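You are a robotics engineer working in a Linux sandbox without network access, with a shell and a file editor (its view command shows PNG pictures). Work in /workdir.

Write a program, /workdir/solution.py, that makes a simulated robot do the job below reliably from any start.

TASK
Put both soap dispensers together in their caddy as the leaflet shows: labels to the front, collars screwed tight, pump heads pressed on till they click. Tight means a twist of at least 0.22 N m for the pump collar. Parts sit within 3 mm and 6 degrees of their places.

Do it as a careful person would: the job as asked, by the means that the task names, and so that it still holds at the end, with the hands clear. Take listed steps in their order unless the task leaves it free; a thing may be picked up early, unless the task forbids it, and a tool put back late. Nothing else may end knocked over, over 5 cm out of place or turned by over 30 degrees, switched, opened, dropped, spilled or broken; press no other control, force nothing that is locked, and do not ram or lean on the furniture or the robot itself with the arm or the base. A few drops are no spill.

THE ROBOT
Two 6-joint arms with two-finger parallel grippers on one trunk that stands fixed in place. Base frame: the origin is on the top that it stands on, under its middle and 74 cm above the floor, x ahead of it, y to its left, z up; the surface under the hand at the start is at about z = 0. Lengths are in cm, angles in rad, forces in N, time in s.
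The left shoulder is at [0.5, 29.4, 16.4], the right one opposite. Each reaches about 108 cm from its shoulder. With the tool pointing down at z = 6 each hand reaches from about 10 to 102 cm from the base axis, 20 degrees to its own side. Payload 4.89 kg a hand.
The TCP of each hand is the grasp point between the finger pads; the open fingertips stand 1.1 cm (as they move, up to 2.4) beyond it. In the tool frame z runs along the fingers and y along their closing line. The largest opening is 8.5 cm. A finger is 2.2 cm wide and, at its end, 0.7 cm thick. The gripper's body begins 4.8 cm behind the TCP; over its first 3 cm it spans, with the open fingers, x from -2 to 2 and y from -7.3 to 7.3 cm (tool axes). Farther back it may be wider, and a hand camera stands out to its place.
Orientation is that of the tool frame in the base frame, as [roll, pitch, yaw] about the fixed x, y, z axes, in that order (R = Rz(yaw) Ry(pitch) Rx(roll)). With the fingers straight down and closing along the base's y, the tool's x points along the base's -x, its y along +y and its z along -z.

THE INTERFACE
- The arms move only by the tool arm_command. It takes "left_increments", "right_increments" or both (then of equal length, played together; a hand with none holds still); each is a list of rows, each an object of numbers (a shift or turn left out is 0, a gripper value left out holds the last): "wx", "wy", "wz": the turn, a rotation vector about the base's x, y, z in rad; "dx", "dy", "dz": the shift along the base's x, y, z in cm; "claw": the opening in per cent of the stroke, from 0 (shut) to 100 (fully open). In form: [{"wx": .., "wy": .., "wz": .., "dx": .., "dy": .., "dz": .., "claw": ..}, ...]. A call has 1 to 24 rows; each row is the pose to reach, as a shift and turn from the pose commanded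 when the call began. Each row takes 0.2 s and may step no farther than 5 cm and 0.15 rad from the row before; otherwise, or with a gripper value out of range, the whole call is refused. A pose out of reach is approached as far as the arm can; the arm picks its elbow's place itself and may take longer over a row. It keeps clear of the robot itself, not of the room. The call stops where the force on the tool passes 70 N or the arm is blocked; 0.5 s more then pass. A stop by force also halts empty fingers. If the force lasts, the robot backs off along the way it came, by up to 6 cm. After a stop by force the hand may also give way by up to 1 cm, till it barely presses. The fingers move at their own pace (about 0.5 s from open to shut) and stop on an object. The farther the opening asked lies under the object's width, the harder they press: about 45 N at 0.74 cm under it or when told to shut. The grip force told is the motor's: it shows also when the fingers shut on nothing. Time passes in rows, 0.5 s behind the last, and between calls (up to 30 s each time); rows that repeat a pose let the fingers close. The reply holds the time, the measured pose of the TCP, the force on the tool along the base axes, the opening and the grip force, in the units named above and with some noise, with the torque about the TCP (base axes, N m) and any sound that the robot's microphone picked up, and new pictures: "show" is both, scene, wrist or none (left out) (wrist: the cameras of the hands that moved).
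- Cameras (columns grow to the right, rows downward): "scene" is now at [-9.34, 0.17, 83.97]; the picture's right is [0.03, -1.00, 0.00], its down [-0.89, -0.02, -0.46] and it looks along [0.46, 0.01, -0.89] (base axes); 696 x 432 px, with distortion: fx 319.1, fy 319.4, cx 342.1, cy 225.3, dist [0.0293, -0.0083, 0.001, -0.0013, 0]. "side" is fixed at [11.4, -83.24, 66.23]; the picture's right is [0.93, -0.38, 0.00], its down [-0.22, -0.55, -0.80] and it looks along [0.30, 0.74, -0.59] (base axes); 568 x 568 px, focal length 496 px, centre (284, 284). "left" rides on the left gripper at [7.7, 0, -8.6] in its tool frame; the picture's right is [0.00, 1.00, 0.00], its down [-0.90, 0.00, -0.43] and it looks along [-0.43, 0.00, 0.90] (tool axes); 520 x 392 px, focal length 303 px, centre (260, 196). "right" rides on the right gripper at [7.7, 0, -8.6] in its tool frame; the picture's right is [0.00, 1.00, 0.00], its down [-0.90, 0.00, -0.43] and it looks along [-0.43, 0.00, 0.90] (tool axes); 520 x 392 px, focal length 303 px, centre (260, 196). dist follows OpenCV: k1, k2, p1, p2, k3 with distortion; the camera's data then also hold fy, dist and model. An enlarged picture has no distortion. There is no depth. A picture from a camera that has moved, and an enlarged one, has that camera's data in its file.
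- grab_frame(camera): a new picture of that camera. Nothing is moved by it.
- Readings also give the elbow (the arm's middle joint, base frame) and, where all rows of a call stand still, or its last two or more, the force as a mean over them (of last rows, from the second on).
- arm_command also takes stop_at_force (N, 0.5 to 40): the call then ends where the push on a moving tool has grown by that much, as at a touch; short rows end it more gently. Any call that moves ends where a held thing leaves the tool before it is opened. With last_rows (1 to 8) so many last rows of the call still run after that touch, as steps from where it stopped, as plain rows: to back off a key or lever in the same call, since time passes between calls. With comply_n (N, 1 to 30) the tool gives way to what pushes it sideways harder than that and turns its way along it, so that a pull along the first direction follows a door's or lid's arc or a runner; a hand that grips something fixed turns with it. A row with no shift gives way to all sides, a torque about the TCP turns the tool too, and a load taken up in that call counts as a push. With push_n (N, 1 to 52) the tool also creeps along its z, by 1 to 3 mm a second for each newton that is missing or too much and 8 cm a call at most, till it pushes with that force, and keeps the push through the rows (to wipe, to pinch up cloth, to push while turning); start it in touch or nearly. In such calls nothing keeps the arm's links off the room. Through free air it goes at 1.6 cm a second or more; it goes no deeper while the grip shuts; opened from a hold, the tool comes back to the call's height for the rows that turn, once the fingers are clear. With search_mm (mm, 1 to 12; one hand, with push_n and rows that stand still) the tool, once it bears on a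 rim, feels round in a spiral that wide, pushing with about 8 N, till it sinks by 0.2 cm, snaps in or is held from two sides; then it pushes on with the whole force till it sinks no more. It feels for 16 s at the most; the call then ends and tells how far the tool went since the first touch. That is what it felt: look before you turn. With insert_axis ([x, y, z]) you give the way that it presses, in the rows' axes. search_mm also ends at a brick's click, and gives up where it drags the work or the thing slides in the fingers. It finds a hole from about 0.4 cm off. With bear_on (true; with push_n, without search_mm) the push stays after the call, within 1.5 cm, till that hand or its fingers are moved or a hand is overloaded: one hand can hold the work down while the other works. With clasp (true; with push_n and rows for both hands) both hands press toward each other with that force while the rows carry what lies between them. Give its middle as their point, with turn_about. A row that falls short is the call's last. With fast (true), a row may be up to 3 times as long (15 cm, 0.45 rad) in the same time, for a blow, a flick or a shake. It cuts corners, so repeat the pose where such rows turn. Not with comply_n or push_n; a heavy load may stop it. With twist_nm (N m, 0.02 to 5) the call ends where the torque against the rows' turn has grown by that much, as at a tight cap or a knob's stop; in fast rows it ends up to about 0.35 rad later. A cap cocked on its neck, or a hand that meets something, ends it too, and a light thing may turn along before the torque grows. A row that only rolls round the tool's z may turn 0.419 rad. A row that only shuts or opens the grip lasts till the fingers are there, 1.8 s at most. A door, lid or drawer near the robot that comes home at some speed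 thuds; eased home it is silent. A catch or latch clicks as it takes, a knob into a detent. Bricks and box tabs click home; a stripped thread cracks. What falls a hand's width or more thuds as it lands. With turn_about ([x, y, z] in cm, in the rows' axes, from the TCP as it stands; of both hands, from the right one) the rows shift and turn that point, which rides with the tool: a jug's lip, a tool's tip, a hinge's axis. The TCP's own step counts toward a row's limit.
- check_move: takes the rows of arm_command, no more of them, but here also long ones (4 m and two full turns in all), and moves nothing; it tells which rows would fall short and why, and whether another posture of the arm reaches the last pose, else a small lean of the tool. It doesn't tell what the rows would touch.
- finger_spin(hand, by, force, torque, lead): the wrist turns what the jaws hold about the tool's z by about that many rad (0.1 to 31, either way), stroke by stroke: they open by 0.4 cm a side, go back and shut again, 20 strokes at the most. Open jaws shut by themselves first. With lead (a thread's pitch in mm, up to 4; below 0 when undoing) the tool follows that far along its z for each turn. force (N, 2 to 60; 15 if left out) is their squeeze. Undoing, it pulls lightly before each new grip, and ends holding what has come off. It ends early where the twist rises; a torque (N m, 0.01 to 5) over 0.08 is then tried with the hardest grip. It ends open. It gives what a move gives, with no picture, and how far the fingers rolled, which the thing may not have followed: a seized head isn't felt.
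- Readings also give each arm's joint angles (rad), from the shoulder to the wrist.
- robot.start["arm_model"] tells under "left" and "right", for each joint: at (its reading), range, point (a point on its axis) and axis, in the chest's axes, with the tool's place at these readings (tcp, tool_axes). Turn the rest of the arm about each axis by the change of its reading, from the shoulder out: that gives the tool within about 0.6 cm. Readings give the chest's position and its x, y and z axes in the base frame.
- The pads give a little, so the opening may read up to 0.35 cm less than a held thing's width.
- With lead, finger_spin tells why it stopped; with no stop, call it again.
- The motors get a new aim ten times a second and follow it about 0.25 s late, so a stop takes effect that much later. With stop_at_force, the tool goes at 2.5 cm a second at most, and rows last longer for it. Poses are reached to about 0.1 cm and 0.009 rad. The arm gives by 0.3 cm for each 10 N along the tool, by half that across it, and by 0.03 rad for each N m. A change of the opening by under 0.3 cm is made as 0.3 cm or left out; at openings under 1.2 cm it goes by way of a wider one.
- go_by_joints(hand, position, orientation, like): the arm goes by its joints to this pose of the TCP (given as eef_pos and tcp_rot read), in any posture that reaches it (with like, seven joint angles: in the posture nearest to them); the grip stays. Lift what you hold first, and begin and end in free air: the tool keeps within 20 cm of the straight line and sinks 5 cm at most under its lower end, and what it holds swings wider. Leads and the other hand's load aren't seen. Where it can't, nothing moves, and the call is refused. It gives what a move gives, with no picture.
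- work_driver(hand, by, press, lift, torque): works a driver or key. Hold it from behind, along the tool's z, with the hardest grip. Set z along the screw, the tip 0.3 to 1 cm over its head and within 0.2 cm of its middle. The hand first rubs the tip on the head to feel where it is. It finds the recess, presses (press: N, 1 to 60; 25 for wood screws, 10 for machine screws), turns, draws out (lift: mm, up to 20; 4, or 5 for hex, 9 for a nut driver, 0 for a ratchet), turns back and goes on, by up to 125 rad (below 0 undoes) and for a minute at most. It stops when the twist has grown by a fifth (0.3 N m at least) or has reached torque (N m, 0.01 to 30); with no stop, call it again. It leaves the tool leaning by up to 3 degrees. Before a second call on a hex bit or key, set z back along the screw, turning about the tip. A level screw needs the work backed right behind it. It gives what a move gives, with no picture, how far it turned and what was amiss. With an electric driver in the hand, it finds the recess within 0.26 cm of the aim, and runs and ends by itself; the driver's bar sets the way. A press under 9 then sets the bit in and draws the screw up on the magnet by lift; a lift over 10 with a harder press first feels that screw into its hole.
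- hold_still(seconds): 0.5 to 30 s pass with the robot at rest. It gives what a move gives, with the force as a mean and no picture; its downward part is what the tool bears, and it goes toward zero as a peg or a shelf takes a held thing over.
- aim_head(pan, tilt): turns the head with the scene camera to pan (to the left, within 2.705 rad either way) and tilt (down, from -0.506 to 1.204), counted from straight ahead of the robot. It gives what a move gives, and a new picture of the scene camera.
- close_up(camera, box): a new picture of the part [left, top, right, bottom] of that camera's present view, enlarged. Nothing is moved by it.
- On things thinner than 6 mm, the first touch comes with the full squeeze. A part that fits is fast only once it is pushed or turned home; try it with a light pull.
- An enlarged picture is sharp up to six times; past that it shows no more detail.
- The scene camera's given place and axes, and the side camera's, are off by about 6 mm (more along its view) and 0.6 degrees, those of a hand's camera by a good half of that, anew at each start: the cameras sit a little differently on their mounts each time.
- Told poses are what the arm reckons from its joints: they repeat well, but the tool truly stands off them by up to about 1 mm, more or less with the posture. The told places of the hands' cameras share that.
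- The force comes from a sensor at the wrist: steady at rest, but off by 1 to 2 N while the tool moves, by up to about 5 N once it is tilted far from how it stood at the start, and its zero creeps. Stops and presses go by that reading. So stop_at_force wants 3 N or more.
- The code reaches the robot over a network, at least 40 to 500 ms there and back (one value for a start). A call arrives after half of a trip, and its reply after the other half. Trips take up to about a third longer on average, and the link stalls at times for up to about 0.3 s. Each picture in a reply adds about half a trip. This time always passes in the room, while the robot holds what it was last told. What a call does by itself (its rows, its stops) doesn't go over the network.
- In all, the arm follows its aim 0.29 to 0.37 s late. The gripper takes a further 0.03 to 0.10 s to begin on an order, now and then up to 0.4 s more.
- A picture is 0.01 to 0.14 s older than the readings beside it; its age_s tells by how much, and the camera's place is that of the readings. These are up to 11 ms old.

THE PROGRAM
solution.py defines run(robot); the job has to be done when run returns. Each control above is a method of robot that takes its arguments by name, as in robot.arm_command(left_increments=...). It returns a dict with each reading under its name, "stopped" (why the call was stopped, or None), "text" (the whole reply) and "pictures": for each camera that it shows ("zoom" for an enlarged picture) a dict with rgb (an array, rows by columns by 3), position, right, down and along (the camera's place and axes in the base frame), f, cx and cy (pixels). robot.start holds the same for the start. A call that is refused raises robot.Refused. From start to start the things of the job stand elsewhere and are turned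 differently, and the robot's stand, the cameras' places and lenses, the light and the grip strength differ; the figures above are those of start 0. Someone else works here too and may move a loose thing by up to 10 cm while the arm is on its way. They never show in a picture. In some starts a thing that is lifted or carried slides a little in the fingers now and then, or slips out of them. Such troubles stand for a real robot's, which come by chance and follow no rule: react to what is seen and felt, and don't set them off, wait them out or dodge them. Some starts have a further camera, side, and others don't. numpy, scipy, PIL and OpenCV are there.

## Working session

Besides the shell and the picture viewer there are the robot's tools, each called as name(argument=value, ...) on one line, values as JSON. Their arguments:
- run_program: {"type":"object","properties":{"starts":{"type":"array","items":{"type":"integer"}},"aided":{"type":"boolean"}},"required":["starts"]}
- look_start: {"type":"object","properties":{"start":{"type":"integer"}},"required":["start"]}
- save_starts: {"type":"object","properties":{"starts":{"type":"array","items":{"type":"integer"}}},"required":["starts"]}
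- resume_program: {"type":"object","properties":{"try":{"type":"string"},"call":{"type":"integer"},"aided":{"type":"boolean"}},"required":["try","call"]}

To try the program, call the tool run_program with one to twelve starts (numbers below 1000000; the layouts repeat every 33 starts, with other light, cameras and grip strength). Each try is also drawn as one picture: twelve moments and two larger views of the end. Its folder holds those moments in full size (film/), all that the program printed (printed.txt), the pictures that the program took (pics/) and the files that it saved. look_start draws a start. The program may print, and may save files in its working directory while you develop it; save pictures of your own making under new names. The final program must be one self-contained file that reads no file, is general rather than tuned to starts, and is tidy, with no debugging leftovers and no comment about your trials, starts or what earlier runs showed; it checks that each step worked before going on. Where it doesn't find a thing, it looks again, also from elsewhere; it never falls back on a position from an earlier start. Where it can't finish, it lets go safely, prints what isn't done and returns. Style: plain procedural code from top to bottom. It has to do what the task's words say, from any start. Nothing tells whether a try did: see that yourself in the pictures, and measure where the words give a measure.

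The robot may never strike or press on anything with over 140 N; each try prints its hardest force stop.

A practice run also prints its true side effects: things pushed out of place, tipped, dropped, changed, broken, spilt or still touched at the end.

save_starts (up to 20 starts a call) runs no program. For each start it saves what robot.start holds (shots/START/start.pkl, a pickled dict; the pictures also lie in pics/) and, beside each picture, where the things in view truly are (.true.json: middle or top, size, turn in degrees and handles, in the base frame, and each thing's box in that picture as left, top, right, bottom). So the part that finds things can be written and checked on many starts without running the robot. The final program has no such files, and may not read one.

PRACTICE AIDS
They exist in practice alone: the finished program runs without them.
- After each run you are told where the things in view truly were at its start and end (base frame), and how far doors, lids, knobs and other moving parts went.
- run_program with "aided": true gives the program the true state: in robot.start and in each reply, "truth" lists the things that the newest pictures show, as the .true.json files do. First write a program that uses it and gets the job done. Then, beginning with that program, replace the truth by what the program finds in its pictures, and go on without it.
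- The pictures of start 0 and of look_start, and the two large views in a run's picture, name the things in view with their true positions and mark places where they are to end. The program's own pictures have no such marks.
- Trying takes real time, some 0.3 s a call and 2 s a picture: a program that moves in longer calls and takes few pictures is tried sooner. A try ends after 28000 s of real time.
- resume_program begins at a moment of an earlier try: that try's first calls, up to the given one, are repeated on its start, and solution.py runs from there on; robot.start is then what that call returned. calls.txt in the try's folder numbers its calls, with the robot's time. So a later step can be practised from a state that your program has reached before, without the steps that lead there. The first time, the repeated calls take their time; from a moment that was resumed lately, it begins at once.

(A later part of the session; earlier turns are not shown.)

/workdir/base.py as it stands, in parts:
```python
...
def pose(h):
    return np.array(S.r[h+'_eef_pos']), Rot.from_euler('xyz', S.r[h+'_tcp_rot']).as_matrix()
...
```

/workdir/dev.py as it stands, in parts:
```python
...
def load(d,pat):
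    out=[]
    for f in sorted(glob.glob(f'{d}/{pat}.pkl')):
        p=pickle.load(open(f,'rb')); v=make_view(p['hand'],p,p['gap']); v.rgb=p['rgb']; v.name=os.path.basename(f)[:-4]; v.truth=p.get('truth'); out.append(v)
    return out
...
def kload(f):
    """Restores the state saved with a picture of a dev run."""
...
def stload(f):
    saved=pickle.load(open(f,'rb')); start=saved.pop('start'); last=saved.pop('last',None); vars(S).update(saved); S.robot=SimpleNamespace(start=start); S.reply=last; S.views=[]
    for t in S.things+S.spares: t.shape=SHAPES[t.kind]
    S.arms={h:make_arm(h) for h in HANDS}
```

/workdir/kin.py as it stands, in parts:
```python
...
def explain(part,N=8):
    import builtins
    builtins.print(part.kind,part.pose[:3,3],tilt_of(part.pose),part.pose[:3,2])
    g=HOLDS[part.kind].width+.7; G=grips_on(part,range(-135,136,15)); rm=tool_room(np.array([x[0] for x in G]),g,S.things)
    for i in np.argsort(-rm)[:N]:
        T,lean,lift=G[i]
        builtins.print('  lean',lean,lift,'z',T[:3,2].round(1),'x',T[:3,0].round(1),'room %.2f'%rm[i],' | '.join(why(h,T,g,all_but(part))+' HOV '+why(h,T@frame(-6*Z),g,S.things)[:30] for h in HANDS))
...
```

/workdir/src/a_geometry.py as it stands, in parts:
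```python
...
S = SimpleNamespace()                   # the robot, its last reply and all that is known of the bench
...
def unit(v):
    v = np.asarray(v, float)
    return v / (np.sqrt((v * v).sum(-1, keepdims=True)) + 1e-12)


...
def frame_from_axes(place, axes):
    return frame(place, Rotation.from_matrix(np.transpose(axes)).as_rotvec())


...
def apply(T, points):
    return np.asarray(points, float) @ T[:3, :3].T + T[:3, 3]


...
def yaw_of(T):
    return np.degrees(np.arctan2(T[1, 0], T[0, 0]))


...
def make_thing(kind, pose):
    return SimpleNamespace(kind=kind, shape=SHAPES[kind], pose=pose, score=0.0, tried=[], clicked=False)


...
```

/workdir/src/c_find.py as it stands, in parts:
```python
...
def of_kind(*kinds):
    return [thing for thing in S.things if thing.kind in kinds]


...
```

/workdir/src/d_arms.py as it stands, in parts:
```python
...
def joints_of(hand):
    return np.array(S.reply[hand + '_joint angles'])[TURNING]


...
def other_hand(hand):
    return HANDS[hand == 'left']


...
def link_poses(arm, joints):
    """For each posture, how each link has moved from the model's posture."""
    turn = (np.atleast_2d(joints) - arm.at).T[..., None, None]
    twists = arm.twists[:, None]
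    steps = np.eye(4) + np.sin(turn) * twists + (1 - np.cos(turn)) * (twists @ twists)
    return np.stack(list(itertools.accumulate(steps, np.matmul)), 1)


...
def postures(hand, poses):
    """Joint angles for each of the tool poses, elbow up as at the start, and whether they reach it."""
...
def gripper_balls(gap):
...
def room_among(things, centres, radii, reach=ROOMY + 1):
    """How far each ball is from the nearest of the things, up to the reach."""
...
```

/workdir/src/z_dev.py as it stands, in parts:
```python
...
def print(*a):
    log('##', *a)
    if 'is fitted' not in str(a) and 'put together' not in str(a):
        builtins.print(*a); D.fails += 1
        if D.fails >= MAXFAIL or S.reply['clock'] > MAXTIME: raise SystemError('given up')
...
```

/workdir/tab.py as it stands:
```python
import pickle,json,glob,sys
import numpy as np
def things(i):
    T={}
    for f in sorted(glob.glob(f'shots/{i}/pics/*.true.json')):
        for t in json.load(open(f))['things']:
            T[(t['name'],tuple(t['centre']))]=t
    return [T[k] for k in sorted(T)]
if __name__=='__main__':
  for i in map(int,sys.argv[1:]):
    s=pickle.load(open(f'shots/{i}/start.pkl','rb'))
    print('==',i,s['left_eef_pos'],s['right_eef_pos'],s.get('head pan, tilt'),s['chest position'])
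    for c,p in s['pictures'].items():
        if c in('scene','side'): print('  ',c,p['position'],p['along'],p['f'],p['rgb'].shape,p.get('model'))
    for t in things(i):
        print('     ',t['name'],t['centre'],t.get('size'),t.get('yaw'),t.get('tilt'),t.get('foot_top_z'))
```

View /workdir/start0/pics/000_side.png

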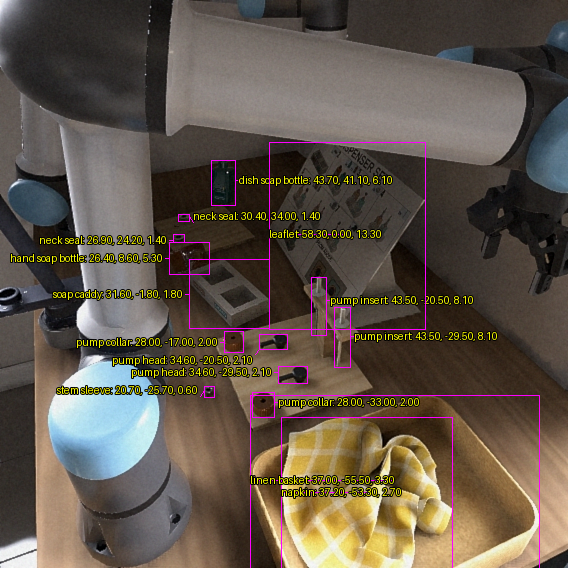

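```bash
cd /workdir && cat > probe_fit.py <<'E'
import sys; sys.path.insert(0,'/workdir')
from probe_load import *
import collections
R=pickle.load(open('/tmp/R.p','rb'))
def caps(arm):
    base,sh,el,wr,kn,he=arm.points; side=unit(sh-base); up=unit(el+13.1*side-sh); fo=unit(wr-el); a6=arm.tool[:3,2]; corner=he-10*a6; a5=unit(corner-kn)
    return [('base',-1,base*(1,1,0)+6.3*Z,base+2*Z,6),('sh',0,sh-10*side,sh+2*side,6),('up',1,sh,sh+40*up,5),('el',2,el+2*side,el+14*side,5.5),('fo',2,el+fo,el+39*fo,3.8),
     ('w1',3,wr-2*side,wr+12*side,4),('w2',4,kn-2*a5,kn+10*a5,4),('w3',4,corner-2*a6,corner+6*a6,4)]
def world(arm,q):
    L=link_poses(arm,q)[0]; out={}
    for n,l,a,b,r in caps(arm):
        T=np.eye(4) if l<0 else L[l]; out[n]=(np.linspace(apply(T,a),apply(T,b),int(np.linalg.norm(a-b)*1.5)+1),r)
    return out,L[5]@arm.tool
def dist(A,B):
    d=np.linalg.norm(A[0][:,None]-B[0][None],axis=2)-np.reshape(A[1],(-1,1))-np.reshape(B[1],(1,-1)); return d.min()
GB=gripper_balls(8.5); grp={'fin':GB[(GB[:,2]>-4.2)],'knu':GB[(GB[:,2]<=-4.2)&(abs(GB[:,1])>2.3)],'cam':GB[(GB[:,0]>4)],'box':GB[(GB[:,0]<-4)],'palm':GB[(GB[:,2]<=-4.2)&(abs(GB[:,1])<=2.3)&(abs(GB[:,0])<4)]}
def pairs(r):
    h=r['hand']; arm=r['arms'][h]; W,_=world(arm,r['q']); T=r['T']; O,_=world(r['arms'][other_hand(h)],r['other'])
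    for k,b in grp.items(): W[k]=(apply(T,b[:,:3]),b[:,3])
    far=['w1','w2','w3',*grp]; d={}
    for a in far+['fo']:
        for b in ('base','sh','up'):
            if (a,b)!=('fo','up'): d['own',a,b]=dist(W[a],W[b])
    for a in grp: d['own',a,'fo']=dist(W[a],W['fo'])
    for a in W:
        if a!='base':
            for b in O: d['oth',a,b]=dist(W[a],O[b])
    return d,W
if __name__=='__main__':
    for r in R: r['d'],r['W']=pairs(r)
    pickle.dump(R,open('/tmp/R2.p','wb'))
    G=collections.defaultdict(list)
    for r in R:
        d={k:v for k,v in r['d'].items() if r['why']=='ok' or (k[0]=='oth')==(r['why']=='arm')}; k=min(d,key=d.get); G[k,r['why']=='ok'].append(d[k])
    for k in sorted({k for k,_ in G}):
        b,o=G[k,False],G[k,True]
        if len(b)+len(o)>5: print(k,len(b),np.percentile(b,[0,10,30,50,70,90]).round(1) if b else '','| ok',len(o),np.sort(o)[:5].round(1))
E
OPENBLAS_NUM_THREADS=1 python probe_fit.py
```

```text
('oth', 'box', 'sh') 22 [-0.5  0.4  0.8  1.3  1.8  2.2] | ok 16 [1.3 1.3 1.7 1.8 2. ]
('oth', 'box', 'up') 20 [-0.3  0.6  1.5  2.7  3.1  3.9] | ok 7 [-0.1  0.7  1.4  1.5  1.9]
('oth', 'cam', 'sh') 59 [-0.7 -0.4  0.2  0.7  1.2  1.7] | ok 43 [-0.6 -0.4 -0.4  0.   0.2]
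('oth', 'cam', 'up') 23 [-1.2 -0.5  0.   1.   1.6  2. ] | ok 14 [-0.9 -0.1  0.4  0.7  1. ]
('oth', 'fin', 'sh') 52 [-0.   0.7  1.3  1.7  1.9  2.7] | ok 19 [0.6 1.1 1.6 1.6 1.8]
('oth', 'fin', 'up') 12 [-0.4 -0.1  1.   2.5  2.8  2.9] | ok 6 [1.1 1.4 1.5 1.7 5.5]
('oth', 'knu', 'sh') 56 [-0.2  0.1  0.5  1.1  1.7  2.1] | ok 58 [0.2 0.5 0.5 0.6 0.8]
('oth', 'knu', 'up') 24 [-0.6 -0.4  0.2  1.1  1.6  3. ] | ok 5 [0.1 1.  1.5 1.8 7.5]
('oth', 'palm', 'sh') 4 [1.1 1.2 1.5 1.6 1.8 2.2] | ok 6 [1.  1.  2.  4.5 4.5]
('oth', 'w2', 'up') 10 [-0.6  1.1  1.8  2.3  2.5  2.7] | ok 0 []
('oth', 'w3', 'up') 15 [-0.1  0.3  0.5  0.9  2.2  4.1] | ok 6 [0.5 0.8 1.3 4.  6.4]
('own', 'box', 'sh') 8 [0.6 1.  2.4 2.6 2.7 3.2] | ok 0 []
('own', 'cam', 'fo') 4 [4.6 4.9 5.4 5.6 5.8 6.5] | ok 16 [1.  2.7 4.4 4.8 4.9]
('own', 'cam', 'sh') 84 [0.1 0.9 1.1 1.4 1.5 1.8] | ok 6 [0.4 1.6 2.6 2.9 3.7]
('own', 'fin', 'base') 10 [1.5 1.6 2.4 2.7 3.  3.9] | ok 4 [3.9 4.8 5.  5.6]
('own', 'fin', 'sh') 160 [0.2 1.2 1.9 2.3 2.5 2.8] | ok 5 [2.6 5.9 7.9 8.2 9. ]
('own', 'knu', 'fo') 1 [6.4 6.4 6.4 6.4 6.4 6.4] | ok 7 [4.1 4.7 5.3 5.5 5.8]
('own', 'knu', 'sh') 113 [0.1 1.2 1.9 2.2 2.4 2.6] | ok 11 [1.5 2.2 2.3 2.9 3.2]
('own', 'palm', 'fo') 24 [5.9 7.5 7.8 8.7 8.7 9.3] | ok 181 [6.  6.4 6.6 6.7 7.1]
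('own', 'w2', 'up') 26 [2.8 3.1 3.2 3.3 3.3 3.4] | ok 32 [2.8 3.  3.1 3.2 3.2]
```

```bash
cd /workdir && cat > /tmp/p3.py <<'E'
import sys; sys.path.insert(0,'/workdir')
from probe_fit import *
def case(run,hand,p,z,y):
    f=sorted(glob.glob(f'runs/{run}/st/*.pkl'))[-1]; stload(f); z=unit(z); y=unit(y-np.dot(y,z)*z); T=frame_from_axes(p,[np.cross(y,z),y,z]); q,ok=postures(hand,T[None])
    r=dict(hand=hand,arms=S.arms,q=q[0],T=T,other=joints_of(other_hand(hand))); d,W=pairs(r)
    m=of_kind('mast')
    for a in W: d['mast',a]=room_among(m,W[a][0],W[a][1],9.).min()
    print(run,ok,q[0].round(2),[(k,round(d[k],1)) for k in sorted(d,key=d.get)[:4]])
case('021_start0','right',(28.06,-33.03,4.06),(0,0,-1),(0.4,.92,0))
case('021_start5','left',(19.5,39.57,8.61),(-.23,.33,-.91),(-.6,-.79,-.13))
case('021_start8','right',(20.63,43.06,13.46),(0,0,-1),(-.96,-.29,0))
case('021_start9','right',(22.35,43.3,4.54),(0,0,-1),(.96,.29,0))
R=pickle.load(open('/tmp/R2.p','rb')); m=[make_thing('mast',np.eye(4))]
G=collections.defaultdict(list)
for r in R:
    if r['why']=='arm': continue
    d={k:v for k,v in r['d'].items() if (r['why']=='ok' or k[0]=='own') and k[2]!='fo'}
    for a in r['W']:
        if a not in('base','sh'): d['mast',a]=room_among(m,r['W'][a][0],r['W'][a][1],9.).min()
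    k=min(d,key=d.get); G[k,r['why']=='ok'].append(d[k])
for k in sorted({k for k,_ in G}):
    b,o=G[k,False],G[k,True]
    if len(b)>0 or k[0]=='mast': print(k,len(b),np.percentile(b,[0,10,30,50,70,90]).round(1) if b else '','| ok',len(o),np.sort(o)[:5].round(1))
E
OPENBLAS_NUM_THREADS=1 python /tmp/p3.py
```

```text
021_start0 [ True] [-0.21 -0.49  2.77  2.29  1.57  0.2 ] [(('own', 'cam', 'sh'), np.float64(3.1)), (('own', 'w2', 'up'), np.float64(3.4)), (('own', 'w1', 'base'), np.float64(3.8)), (('own', 'fo', 'base'), np.float64(4.0))]
021_start5 [ True] [-0.16 -0.75  2.71  1.77  1.94  2.39] [(('own', 'knu', 'sh'), np.float64(2.0)), (('own', 'fin', 'sh'), np.float64(2.6)), (('own', 'knu', 'up'), np.float64(3.5)), (('own', 'box', 'sh'), np.float64(4.3))]
021_start8 [ True] [ 1.24  1.01  0.59  1.6   1.57 -0.62] [(('mast', 'el'), np.float64(0.4)), (('oth', 'knu', 'base'), np.float64(0.7)), (('oth', 'fin', 'base'), np.float64(1.1)), (('oth', 'knu', 'sh'), np.float64(1.7))]
021_start9 [ True] [1.23 1.08 0.7  1.77 1.57 2.5 ] [(('oth', 'fo', 'w3'), np.float64(0.5)), (('oth', 'el', 'w3'), np.float64(1.1)), (('mast', 'el'), np.float64(1.2)), (('mast', 'up'), np.float64(1.8))]
('mast', 'box') 0  | ok 10 [-4.  -2.1 -2.1 -0.6 -0.4]
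('mast', 'cam') 6 [-3.6 -3.5 -2.8 -2.1 -2.  -1.9] | ok 53 [-3.6 -3.4 -3.1 -2.6 -2.5]
('mast', 'el') 41 [-5.3 -2.1 -0.8  0.5  1.1  2.1] | ok 18 [-3.9 -2.6 -1.5 -1.1 -1. ]
('mast', 'fin') 5 [-4.6 -4.2 -3.6 -2.8 -1.5 -0.5] | ok 53 [-4.  -3.9 -2.9 -2.9 -2.7]
('mast', 'knu') 4 [-3.1 -2.8 -2.1 -1.9 -1.8 -1.7] | ok 72 [-5.1 -4.7 -4.5 -3.4 -2.9]
('mast', 'palm') 0  | ok 10 [-2.2 -1.3 -1.3 -0.2 -0.1]
('mast', 'up') 0  | ok 43 [3.  4.3 6.4 7.7 8.5]
('mast', 'w2') 4 [-2.6 -2.5 -2.4 -2.3 -2.2 -2. ] | ok 41 [-4.3 -2.4 -2.3 -2.3 -2.2]
('mast', 'w3') 9 [-3.  -2.8 -2.5 -2.4 -2.2 -1.4] | ok 6 [-0.7  0.5  1.   3.5  5.6]
('own', 'box', 'sh') 6 [0.6 0.9 1.8 2.5 2.7 2.9] | ok 0 []
('own', 'cam', 'base') 3 [1.5 1.5 1.7 1.8 2.  2.2] | ok 0 []
('own', 'cam', 'sh') 78 [0.1 0.9 1.1 1.3 1.5 1.9] | ok 3 [0.4 2.6 3.7]
('own', 'fin', 'base') 10 [1.5 1.6 2.4 2.7 3.  3.9] | ok 5 [3.9 4.8 5.  5.6 8.8]
('own', 'fin', 'sh') 151 [0.2 1.3 1.9 2.3 2.5 2.8] | ok 1 [5.9]
('own', 'fin', 'up') 1 [2.8 2.8 2.8 2.8 2.8 2.8] | ok 0 []
('own', 'knu', 'base') 4 [0.7 0.9 1.4 2.  2.6 3.1] | ok 0 []
('own', 'knu', 'sh') 92 [0.1 1.2 1.9 2.2 2.4 2.6] | ok 5 [1.5 3.9 4.2 4.5 7.9]
('own', 'w1', 'base') 2 [3.6 3.6 3.7 3.7 3.8 3.8] | ok 0 []
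('own', 'w2', 'sh') 1 [5.5 5.5 5.5 5.5 5.5 5.5] | ok 0 []
('own', 'w2', 'up') 25 [2.8 3.1 3.2 3.3 3.3 3.4] | ok 21 [2.8 3.  3.1 3.2 3.2]
```

```bash
cd /workdir && ls runs/021_start5/st runs/021_start8/st runs/021_start9/st && cat > /tmp/p4.py <<'E'
import sys; sys.path.insert(0,'/workdir')
from kin import *
v=kload('runs/021_start5/k/0077.pkl'); T=S.things
f=sorted(glob.glob('runs/021_start5/st/*.pkl'))[-1]; stload(f); S.things=T
for t in S.things: print(t.kind,t.pose[:3,3],yaw_of(t.pose))
part=of_kind('amber bottle')[0]; explain(part,30)
E
OPENBLAS_NUM_THREADS=1 python /tmp/p4.py
```

```text
runs/021_start5/st:
0000.pkl
0037.pkl

runs/021_start8/st:
0000.pkl
0037.pkl

runs/021_start9/st:
0000.pkl
0037.pkl
0060.pkl
arm base [ 5.99 42.01  0.  ] 0.0
arm base [  5.99 -41.99   0.  ] 0.0
mast [0. 0. 0.] 0.0
walls [ 36.223 -10.185  -0.   ] 0.0
pump board [ 36.04 -10.05  -0.  ] 179.98178814590216
caddy [32.971 13.447 -0.001] 162.59665509003494
bottle board [32.81  40.597 -0.   ] -172.52157946236213
leaflet [57.967 14.152  0.   ] 178.30178164836065
basket [ 37.031 -40.071  -0.   ] 179.50106797376793
green bottle [20.558 40.203  0.584] 53.067920369510404
amber bottle [21.852 52.7    2.665] -92.63673523390814
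insert [43.538 -5.556  1.401] 179.34373563225347
insert [ 43.565 -14.56    1.401] 179.66452323204356
head [ 36.033 -14.544   1.   ] 179.55618233697894
head [36.044 -5.55   1.   ] 179.5185583952896
collar [ 28.009 -17.998   1.   ] 1.3727070865893143
collar [28.017 -2.019  1.   ] 4.865264262128253
seal [28.991 40.526  1.   ] -0.1306629431267274
seal [42.896 24.553 -0.   ] 0.016614989230282682
sleeve [19.5    6.747 -0.   ] -0.38709003750543475
sleeve [ 21.09  -18.478  -0.   ] 0.35421445999785056
amber bottle [21.852 52.7    2.665] 90.00099203995403 [-0.015  1.    -0.   ]
  lean -90 0.0 z [-0. -0. -1.] x [ 0. -1.  0.] room 0.39 -1.86 link0 r6.3 green bottle q[-1.4 -0.5  2.8  2.3  1.6  0.1] HOV -1.86 link0 r6.3 green bottle  | unreach[ 1.3  1.9  0.3 -0.4  1.6 -0.3] HOV unreach[ 1.3  1.7  0.7 -1.1  1
  lean -45 0.0 z [ 0.  -0.7 -0.7] x [ 0.  -0.7  0.7] room 0.39 -1.86 link0 r6.3 green bottle q[-1.5  0.1  2.4  1.7  1.5  0.1] HOV -3.44 link5 r4.1 walls q[-1.5  | unreach[ 1.3  1.9  0.3 -1.1  1.8 -0.1] HOV unreach[ 1.3  1.9  0.3 -1.1  1
  lean 90 0.0 z [-0. -0. -1.] x [-0.  1. -0.] room 0.39 unreach[-1.4 -0.5  2.8  2.3  1.6 -3. ] HOV unreach[-1.4 -0.7  2.7  2.   1 | unreach[ 1.3  1.9  0.3 -0.2  1.6  2.8] HOV unreach[ 1.3  1.9  0.3 -0.9  1
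  lean 45 0.0 z [ 0.  -0.7 -0.7] x [-0.   0.7 -0.7] room 0.39 unreach[-1.5  0.1  2.4  1.7  1.5 -3.1] HOV unreach[-1.5  0.1  2.2  1.6  1 | unreach[ 1.3  1.9  0.3 -1.1  1.7  2.7] HOV unreach[ 1.3  1.9  0.3 -1.1  1
  lean -60 0.0 z [ 0.  -0.5 -0.9] x [ 0.  -0.9  0.5] room 0.39 -1.86 link0 r6.3 green bottle q[-1.5 -0.1  2.5  1.9  1.5  0.1] HOV -1.86 link0 r6.3 green bottle  | unreach[ 1.3  1.9  0.3 -1.1  1.8 -0.2] HOV unreach[ 1.3  1.9  0.3 -1.1  1
  lean -75 0.0 z [ 0.  -0.3 -1. ] x [ 0.  -1.   0.3] room 0.39 -1.86 link0 r6.3 green bottle q[-1.5 -0.3  2.6  2.1  1.5  0.1] HOV -1.86 link0 r6.3 green bottle  | unreach[ 1.3  1.9  0.3 -1.1  1.7 -0.3] HOV unreach[ 1.3  1.9  0.3 -1.1  1
  lean -105 0.0 z [-0.   0.3 -1. ] x [ 0.  -1.  -0.3] room 0.39 unreach[-1.4 -0.6  2.8  2.6  1.6  0.2] HOV -1.86 link0 r6.3 green bottle  | unreach[ 1.3  1.4  0.3  1.7  1.5 -0.3] HOV unreach[ 1.3  1.3  0.3  1.6  1
  lean -120 0.0 z [-0.   0.5 -0.9] x [ 0.  -0.9 -0.5] room 0.39 unreach[-1.2 -0.7  2.8  2.9  1.7  0.3] HOV unreach[-1.1 -1.1  2.8  2.3  1 | unreach[ 1.2  1.4  0.3  2.2  1.4 -0.3] HOV 0.43 link1 r5.8 mast q[ 1.2  1
  lean 120 0.0 z [-0.   0.5 -0.9] x [-0.   0.9  0.5] room 0.39 unreach[-1.2 -0.7  2.8  2.9  1.7 -2.8] HOV unreach[-1.1 -1.1  2.8  2.3  1 | unreach[1.2 1.4 0.3 2.2 1.4 2.8] HOV 0.43 link1 r5.8 mast q[1.2 1.2
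  lean 105 0.0 z [-0.   0.3 -1. ] x [-0.   1.   0.3] room 0.39 unreach[-1.4 -0.6  2.8  2.6  1.6 -2.9] HOV -1.86 link0 r6.3 green bottle  | unreach[1.3 1.4 0.3 1.7 1.5 2.8] HOV unreach[1.3 1.5 0.3 1.5 1.5 2.
  lean 75 0.0 z [ 0.  -0.3 -1. ] x [-0.   1.  -0.3] room 0.39 unreach[-1.5 -0.3  2.6  2.1  1.5 -3. ] HOV unreach[-1.5 -0.4  2.5  1.9  1 | unreach[ 1.3  1.9  0.3 -1.1  1.6  2.8] HOV unreach[ 1.3  1.9  0.3 -1.1  1
  lean 60 0.0 z [ 0.  -0.5 -0.9] x [-0.   0.9 -0.5] room 0.39 unreach[-1.5 -0.1  2.5  1.9  1.5 -3.1] HOV unreach[-1.5 -0.1  2.4  1.7  1 | unreach[ 1.3  1.9  0.3 -1.1  1.6  2.8] HOV unreach[ 1.3  1.9  0.3 -1.1  1
  lean 135 0.0 z [-0.   0.7 -0.7] x [-0.   0.7  0.7] room -0.13 unreach[-1.   1.9  2.8  4.7  2.  -2.7] HOV unreach[-0.7 -0.7  2.8  3.   2 | -3.71 link4 r5.0 green bottle q[1.2 1.3 0.7 2.7 1.3 2.9] HOV 0.46 link4 r5.0 green bottle q
  lean -135 0.0 z [-0.   0.7 -0.7] x [ 0.  -0.7 -0.7] room -0.13 unreach[-1.   1.9  2.8  4.7  2.   0.5] HOV unreach[-0.7 -0.7  2.8  3.   2 | -3.71 link4 r5.0 green bottle q[ 1.2  1.3  0.7  2.7  1.3 -0.3] HOV -2.17 link5 r1.7 green bottle 
  lean -30 0.0 z [ 0.  -0.9 -0.5] x [ 0.  -0.5  0.9] room -2.61 -2.61 link5 r4.1 walls q[-1.5  0.3  2.2  1.5  1.5  0. ] HOV -7.81 link5 r4.1 walls q[-1.5  | unreach[ 1.3  1.9  0.3 -1.1  1.9 -0. ] HOV unreach[ 1.3  1.9  0.3 -1.1  1
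  lean 30 0.0 z [ 0.  -0.9 -0.5] x [-0.   0.5 -0.9] room -2.61 unreach[-1.5  0.3  2.2  1.5  1.5 -3.1] HOV unreach[-1.5  0.3  2.1  1.4  1 | unreach[ 1.3  1.9  0.3 -1.1  1.7  2.7] HOV unreach[ 1.3  1.9  0.3 -1.1  1
```

```bash
cd /workdir && sed -n '275,308p' runs/021_start0/log.txt | cut -c1-330
```

```text
181 470s R back_off n3  p[30.73  2.46 19.55] tilt0 yaw-130 gap4.71 g0 F[ 0.3  0.1 -0.4]  
    plan 90 right cost-0.7 gap4.9 directTrue p[30.67  2.68 14.35] z[ 0. -0. -1.] y[0.97 0.24 0.  ]
182 474s R travel<grasp<fetch<install n9  p[30.63  2.7  20.37] tilt0 yaw-77 gap5.04 g0 F[ 0.2 -0.1 -0.3]  
183 R close_up look<grasp<fetch<install
    recognise collar 0.58 at[30.59  2.73 10.87] tilt0.7 yaw-0 err[-0.02  0.03  0.07] truetilt0 dyaw177
    plan 92 right cost-0.4 gap4.9 directTrue p[30.56  2.74 13.49] z[ 0.01 -0.   -1.  ] y[ 0.26  0.97 -0.  ]
184 477s R grasp<fetch<install n3  p[30.51  2.76 19.4 ] tilt1 yaw-60 gap5.04 g0 F[0.6 0.1 0.3]  
185 480s R feel<grasp<fetch<install n14 {'stop_at_force': 8} p[30.52  2.77 13.55] tilt1 yaw-60 gap5.04 g0 F[ 0.5 -0.4  0.5]  
186 482s R set_gap<take_hold<grasp<fetch n1  p[30.51  2.76 13.53] tilt1 yaw-60 gap3.51 g35 F[ 0.2 -0.5  0.5]  
187 494s R tighten<install n0 {'by': 25, 'force': 20, 'torque': 0.3, 'lead': 3} p[30.5   2.78 13.55] tilt1 yaw-74 gap5.32 g0 F[ 0.1 -0.3 -0.2] STOP the twist at the wrist rose to the torque asked for fingers rolled: 0.105 | strokes: 2
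188 496s R set_gap<tighten<install n1  p[30.5   2.78 13.54] tilt1 yaw-74 gap4.71 g0 F[ 0.3 -0.4  0. ]  
189 497s R glide<tighten<install n2  p[30.62  2.79 13.65] tilt0 yaw-60 gap4.71 g0 F[ 0.5 -0.2 -0.1]  
190 499s R set_gap<tighten<install n1  p[30.61  2.78 13.66] tilt0 yaw-60 gap3.55 g45 F[ 0.1 -0.5 -0.1]  
191 502s R tighten<install n20 {'twist_nm': 0.27} p[30.59  2.77 13.65] tilt0 yaw-63 gap3.55 g44 F[-0.2 -0.5  0.1] STOP stopped in row 7 (right hand): the torque grew by the amount asked 
192 503s R set_gap<let_go<install n1  p[30.6   2.77 13.65] tilt0 yaw-63 gap4.71 g0 F[ 0.5  0.2 -0.2]  
193 505s R glide<rise<install n3  p[30.61  2.75 19.69] tilt0 yaw-63 gap4.71 g0 F[ 0.5 -0.2 -0.1]  
194 R close_up look<is_home<install
    home True [-0.13  0.02  0.  ] collar 0.50 at[30.57  2.72 10.8 ] tilt0.0 yaw-167 err[0.07 0.02 0.  ] truetilt0 dyaw21
## 505 s: the collar is fitted (amber bottle)
===== install [('collar', 'green bottle')] call 194 cpu 55 real 797
    plan 90 right cost0.1 gap4.9 directTrue p[ 28.09 -32.97   3.62] z[-0. -0. -1.] y[ 0.85 -0.52 -0.  ]
195 510s R travel<grasp<fetch<install n14  p[ 28.01 -32.98   9.56] tilt0 yaw-122 gap5.04 g0 F[ 0.4 -0.3  0.5]  
196 R close_up look<grasp<fetch<install
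    recognise collar 0.63 at[ 28.03 -32.96   1.  ] tilt0.0 yaw0 err[ 0.03  0.04 -0.  ] truetilt0 dyaw-180
    plan 92 right cost-0.7 gap4.9 directTrue p[ 28.03 -32.96   3.62] z[ 0. -0. -1.] y[ 0.87 -0.49  0.  ]
197 512s R grasp<fetch<install n1  p[ 28.12 -32.97   9.66] tilt0 yaw-120 gap5.04 g0 F[0.4 0.1 0.1]  
198 516s R feel<grasp<fetch<install n13 {'stop_at_force': 8} p[ 28.06 -32.98   4.06] tilt0 yaw-120 gap5.04 g0 F[ 0.5 -0.2  0.2]  right hand out of reach, approached as far as the arm can: row 13 (row 13: the arm would meet the robot's body; short by 0.4 cm and 0.0 rad)
## 516 s: the fingers met something on their way to the collar
199 517s R back_off n3  p[ 27.97 -32.94  10.05] tilt0 yaw-120 gap5.04 g0 F[ 0.9 -0.2 -0.5]  
    plan 92 right cost-0.6 gap4.9 directTrue p[ 28.03 -32.96   3.62] z[ 0. -0. -1.] y[1.   0.01 0.  ]
200 520s R travel<grasp<fetch<install n6  p[ 28.09 -32.95   9.6 ] tilt0 yaw-89 gap5.04 g0 F[ 0.5 -0.3  0. ]  
201 R close_up look<grasp<fetch<install
    recognise collar 0.64 at[ 28.03 -32.97   1.  ] tilt0.0 yaw3 err[0.03 0.03 0.  ] truetilt0 dyaw-177
    plan 90 right cost-0.7 gap4.9 directTrue p[ 28.03 -32.97   3.62] z[ 0. -0. -1.] y[1.   0.05 0.  ]
```

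```bash
cd /workdir && sed -n '255,275p' runs/021_start0/log.txt | cut -c1-430; cat runs/021_start0/calls.txt | sed -n '176,182p' | cut -c1-300
```

```text
    plan 82 right cost-1.3 gap4.9 directTrue p[ 28.06 -16.94   3.62] z[ 0.  0. -1.] y[-0.98  0.21 -0.  ]
165 372s R grasp<fetch<install n1  p[ 28.06 -16.97   9.59] tilt0 yaw78 gap4.88 g0 F[ 0.6 -0.1  0.5]  
166 376s R feel<grasp<fetch<install n14 {'stop_at_force': 8} p[ 28.07 -16.93   3.61] tilt0 yaw78 gap4.88 g0 F[ 0.5 -0.3  0.6]  
167 377s R set_gap<take_hold<grasp<fetch n1  p[ 28.08 -16.93   3.62] tilt0 yaw78 gap3.55 g36 F[ 0.5 -0.3  0.9]  
168 378s R glide<rise<lift<fetch n1  p[ 28.09 -16.95   4.59] tilt0 yaw78 gap3.55 g36 F[ 0.3 -0.3 -0.4]  
169 380s R glide<lift<fetch<install n2  p[ 28.   -16.97   8.64] tilt0 yaw78 gap3.55 g35 F[ 0.3 -0.2 -0.7]  
170 383s R travel<reach_one<put_on<install n10  p[32.81  2.76 25.35] tilt0 yaw88 gap3.55 g36 F[-0.1 -0.7  0.2]  
171 R close_up look<check_grip<put_on<install
    grip [-0.01  0.01  2.62] axis [ 0. -0. -1.] collar 0.56 at[32.81  2.78 22.73] tilt0.2 yaw13 err[0.01 0.07 0.03] truetilt0 dyaw-177
172 R close_up look<sight_seat<put_on<install
173 R close_up look<sight_seat<put_on<install
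    seat True [0.51, 0.55] caddy 0.42 at[31.67 -1.79 -0.  ] tilt0.0 yaw-167 err[ 0.07  0.01 -0.  ] truetilt0 dyaw-1 insert 0.61 at[30.7  2.7  2.3] tilt0.0 yaw-167 err[ 0.   0.1 -0. ] truetilt0 dyaw-30
174 387s R glide<put_on<install n2  p[30.72  2.63 21.  ] tilt0 yaw89 gap3.55 g36 F[0.6 0.1 0.6]  
175 388s R glide<put_on<install n1  p[30.63  2.71 19.  ] tilt0 yaw89 gap3.55 g36 F[ 0.8 -0.2  0.1]  
176 393s R feel<put_on<install n20 {'stop_at_force': 5} p[30.78  2.72 16.2 ] tilt0 yaw88 gap3.55 g36 F[0.4 0.1 0. ]  
177 397s R feel<put_on<install n14 {'stop_at_force': 5} p[30.67  2.68 14.35] tilt0 yaw89 gap3.55 g35 F[ 0.2 -0.2  0.7] STOP stopped in row 14 (right hand): touch 
178 465s R tighten<install n0 {'by': 25, 'force': 20, 'torque': 0.3, 'lead': 3} p[30.49  2.7  13.54] tilt1 yaw-101 gap5.24 g0 F[ 0.5 -0.2  0.1]  fingers rolled: 19.024 | strokes: 7
179 467s R set_gap<tighten<install n1  p[30.49  2.7  13.54] tilt1 yaw-101 gap4.71 g0 F[ 0.5 -0.2  0. ]  
180 469s R glide<tighten<install n20  p[30.76  2.48 13.53] tilt0 yaw-130 gap4.71 g0 F[0.2 0.3 0.2]  right hand out of reach, approached as far as the arm can: row 5 (row 5: joint 6 at its end (1 is at the shoulder); short by 0.3 cm and 0.14 rad)
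## 469 s: the right arm was held up
181 470s R back_off n3  p[30.73  2.46 19.55] tilt0 yaw-130 gap4.71 g0 F[ 0.3  0.1 -0.4]  
176 393.2 s arm_command
177 397.3 s arm_command
178 465.2 s finger_spin
179 466.7 s arm_command
180 468.7 s arm_command
181 470.4 s arm_command
182 473.7 s arm_command
```

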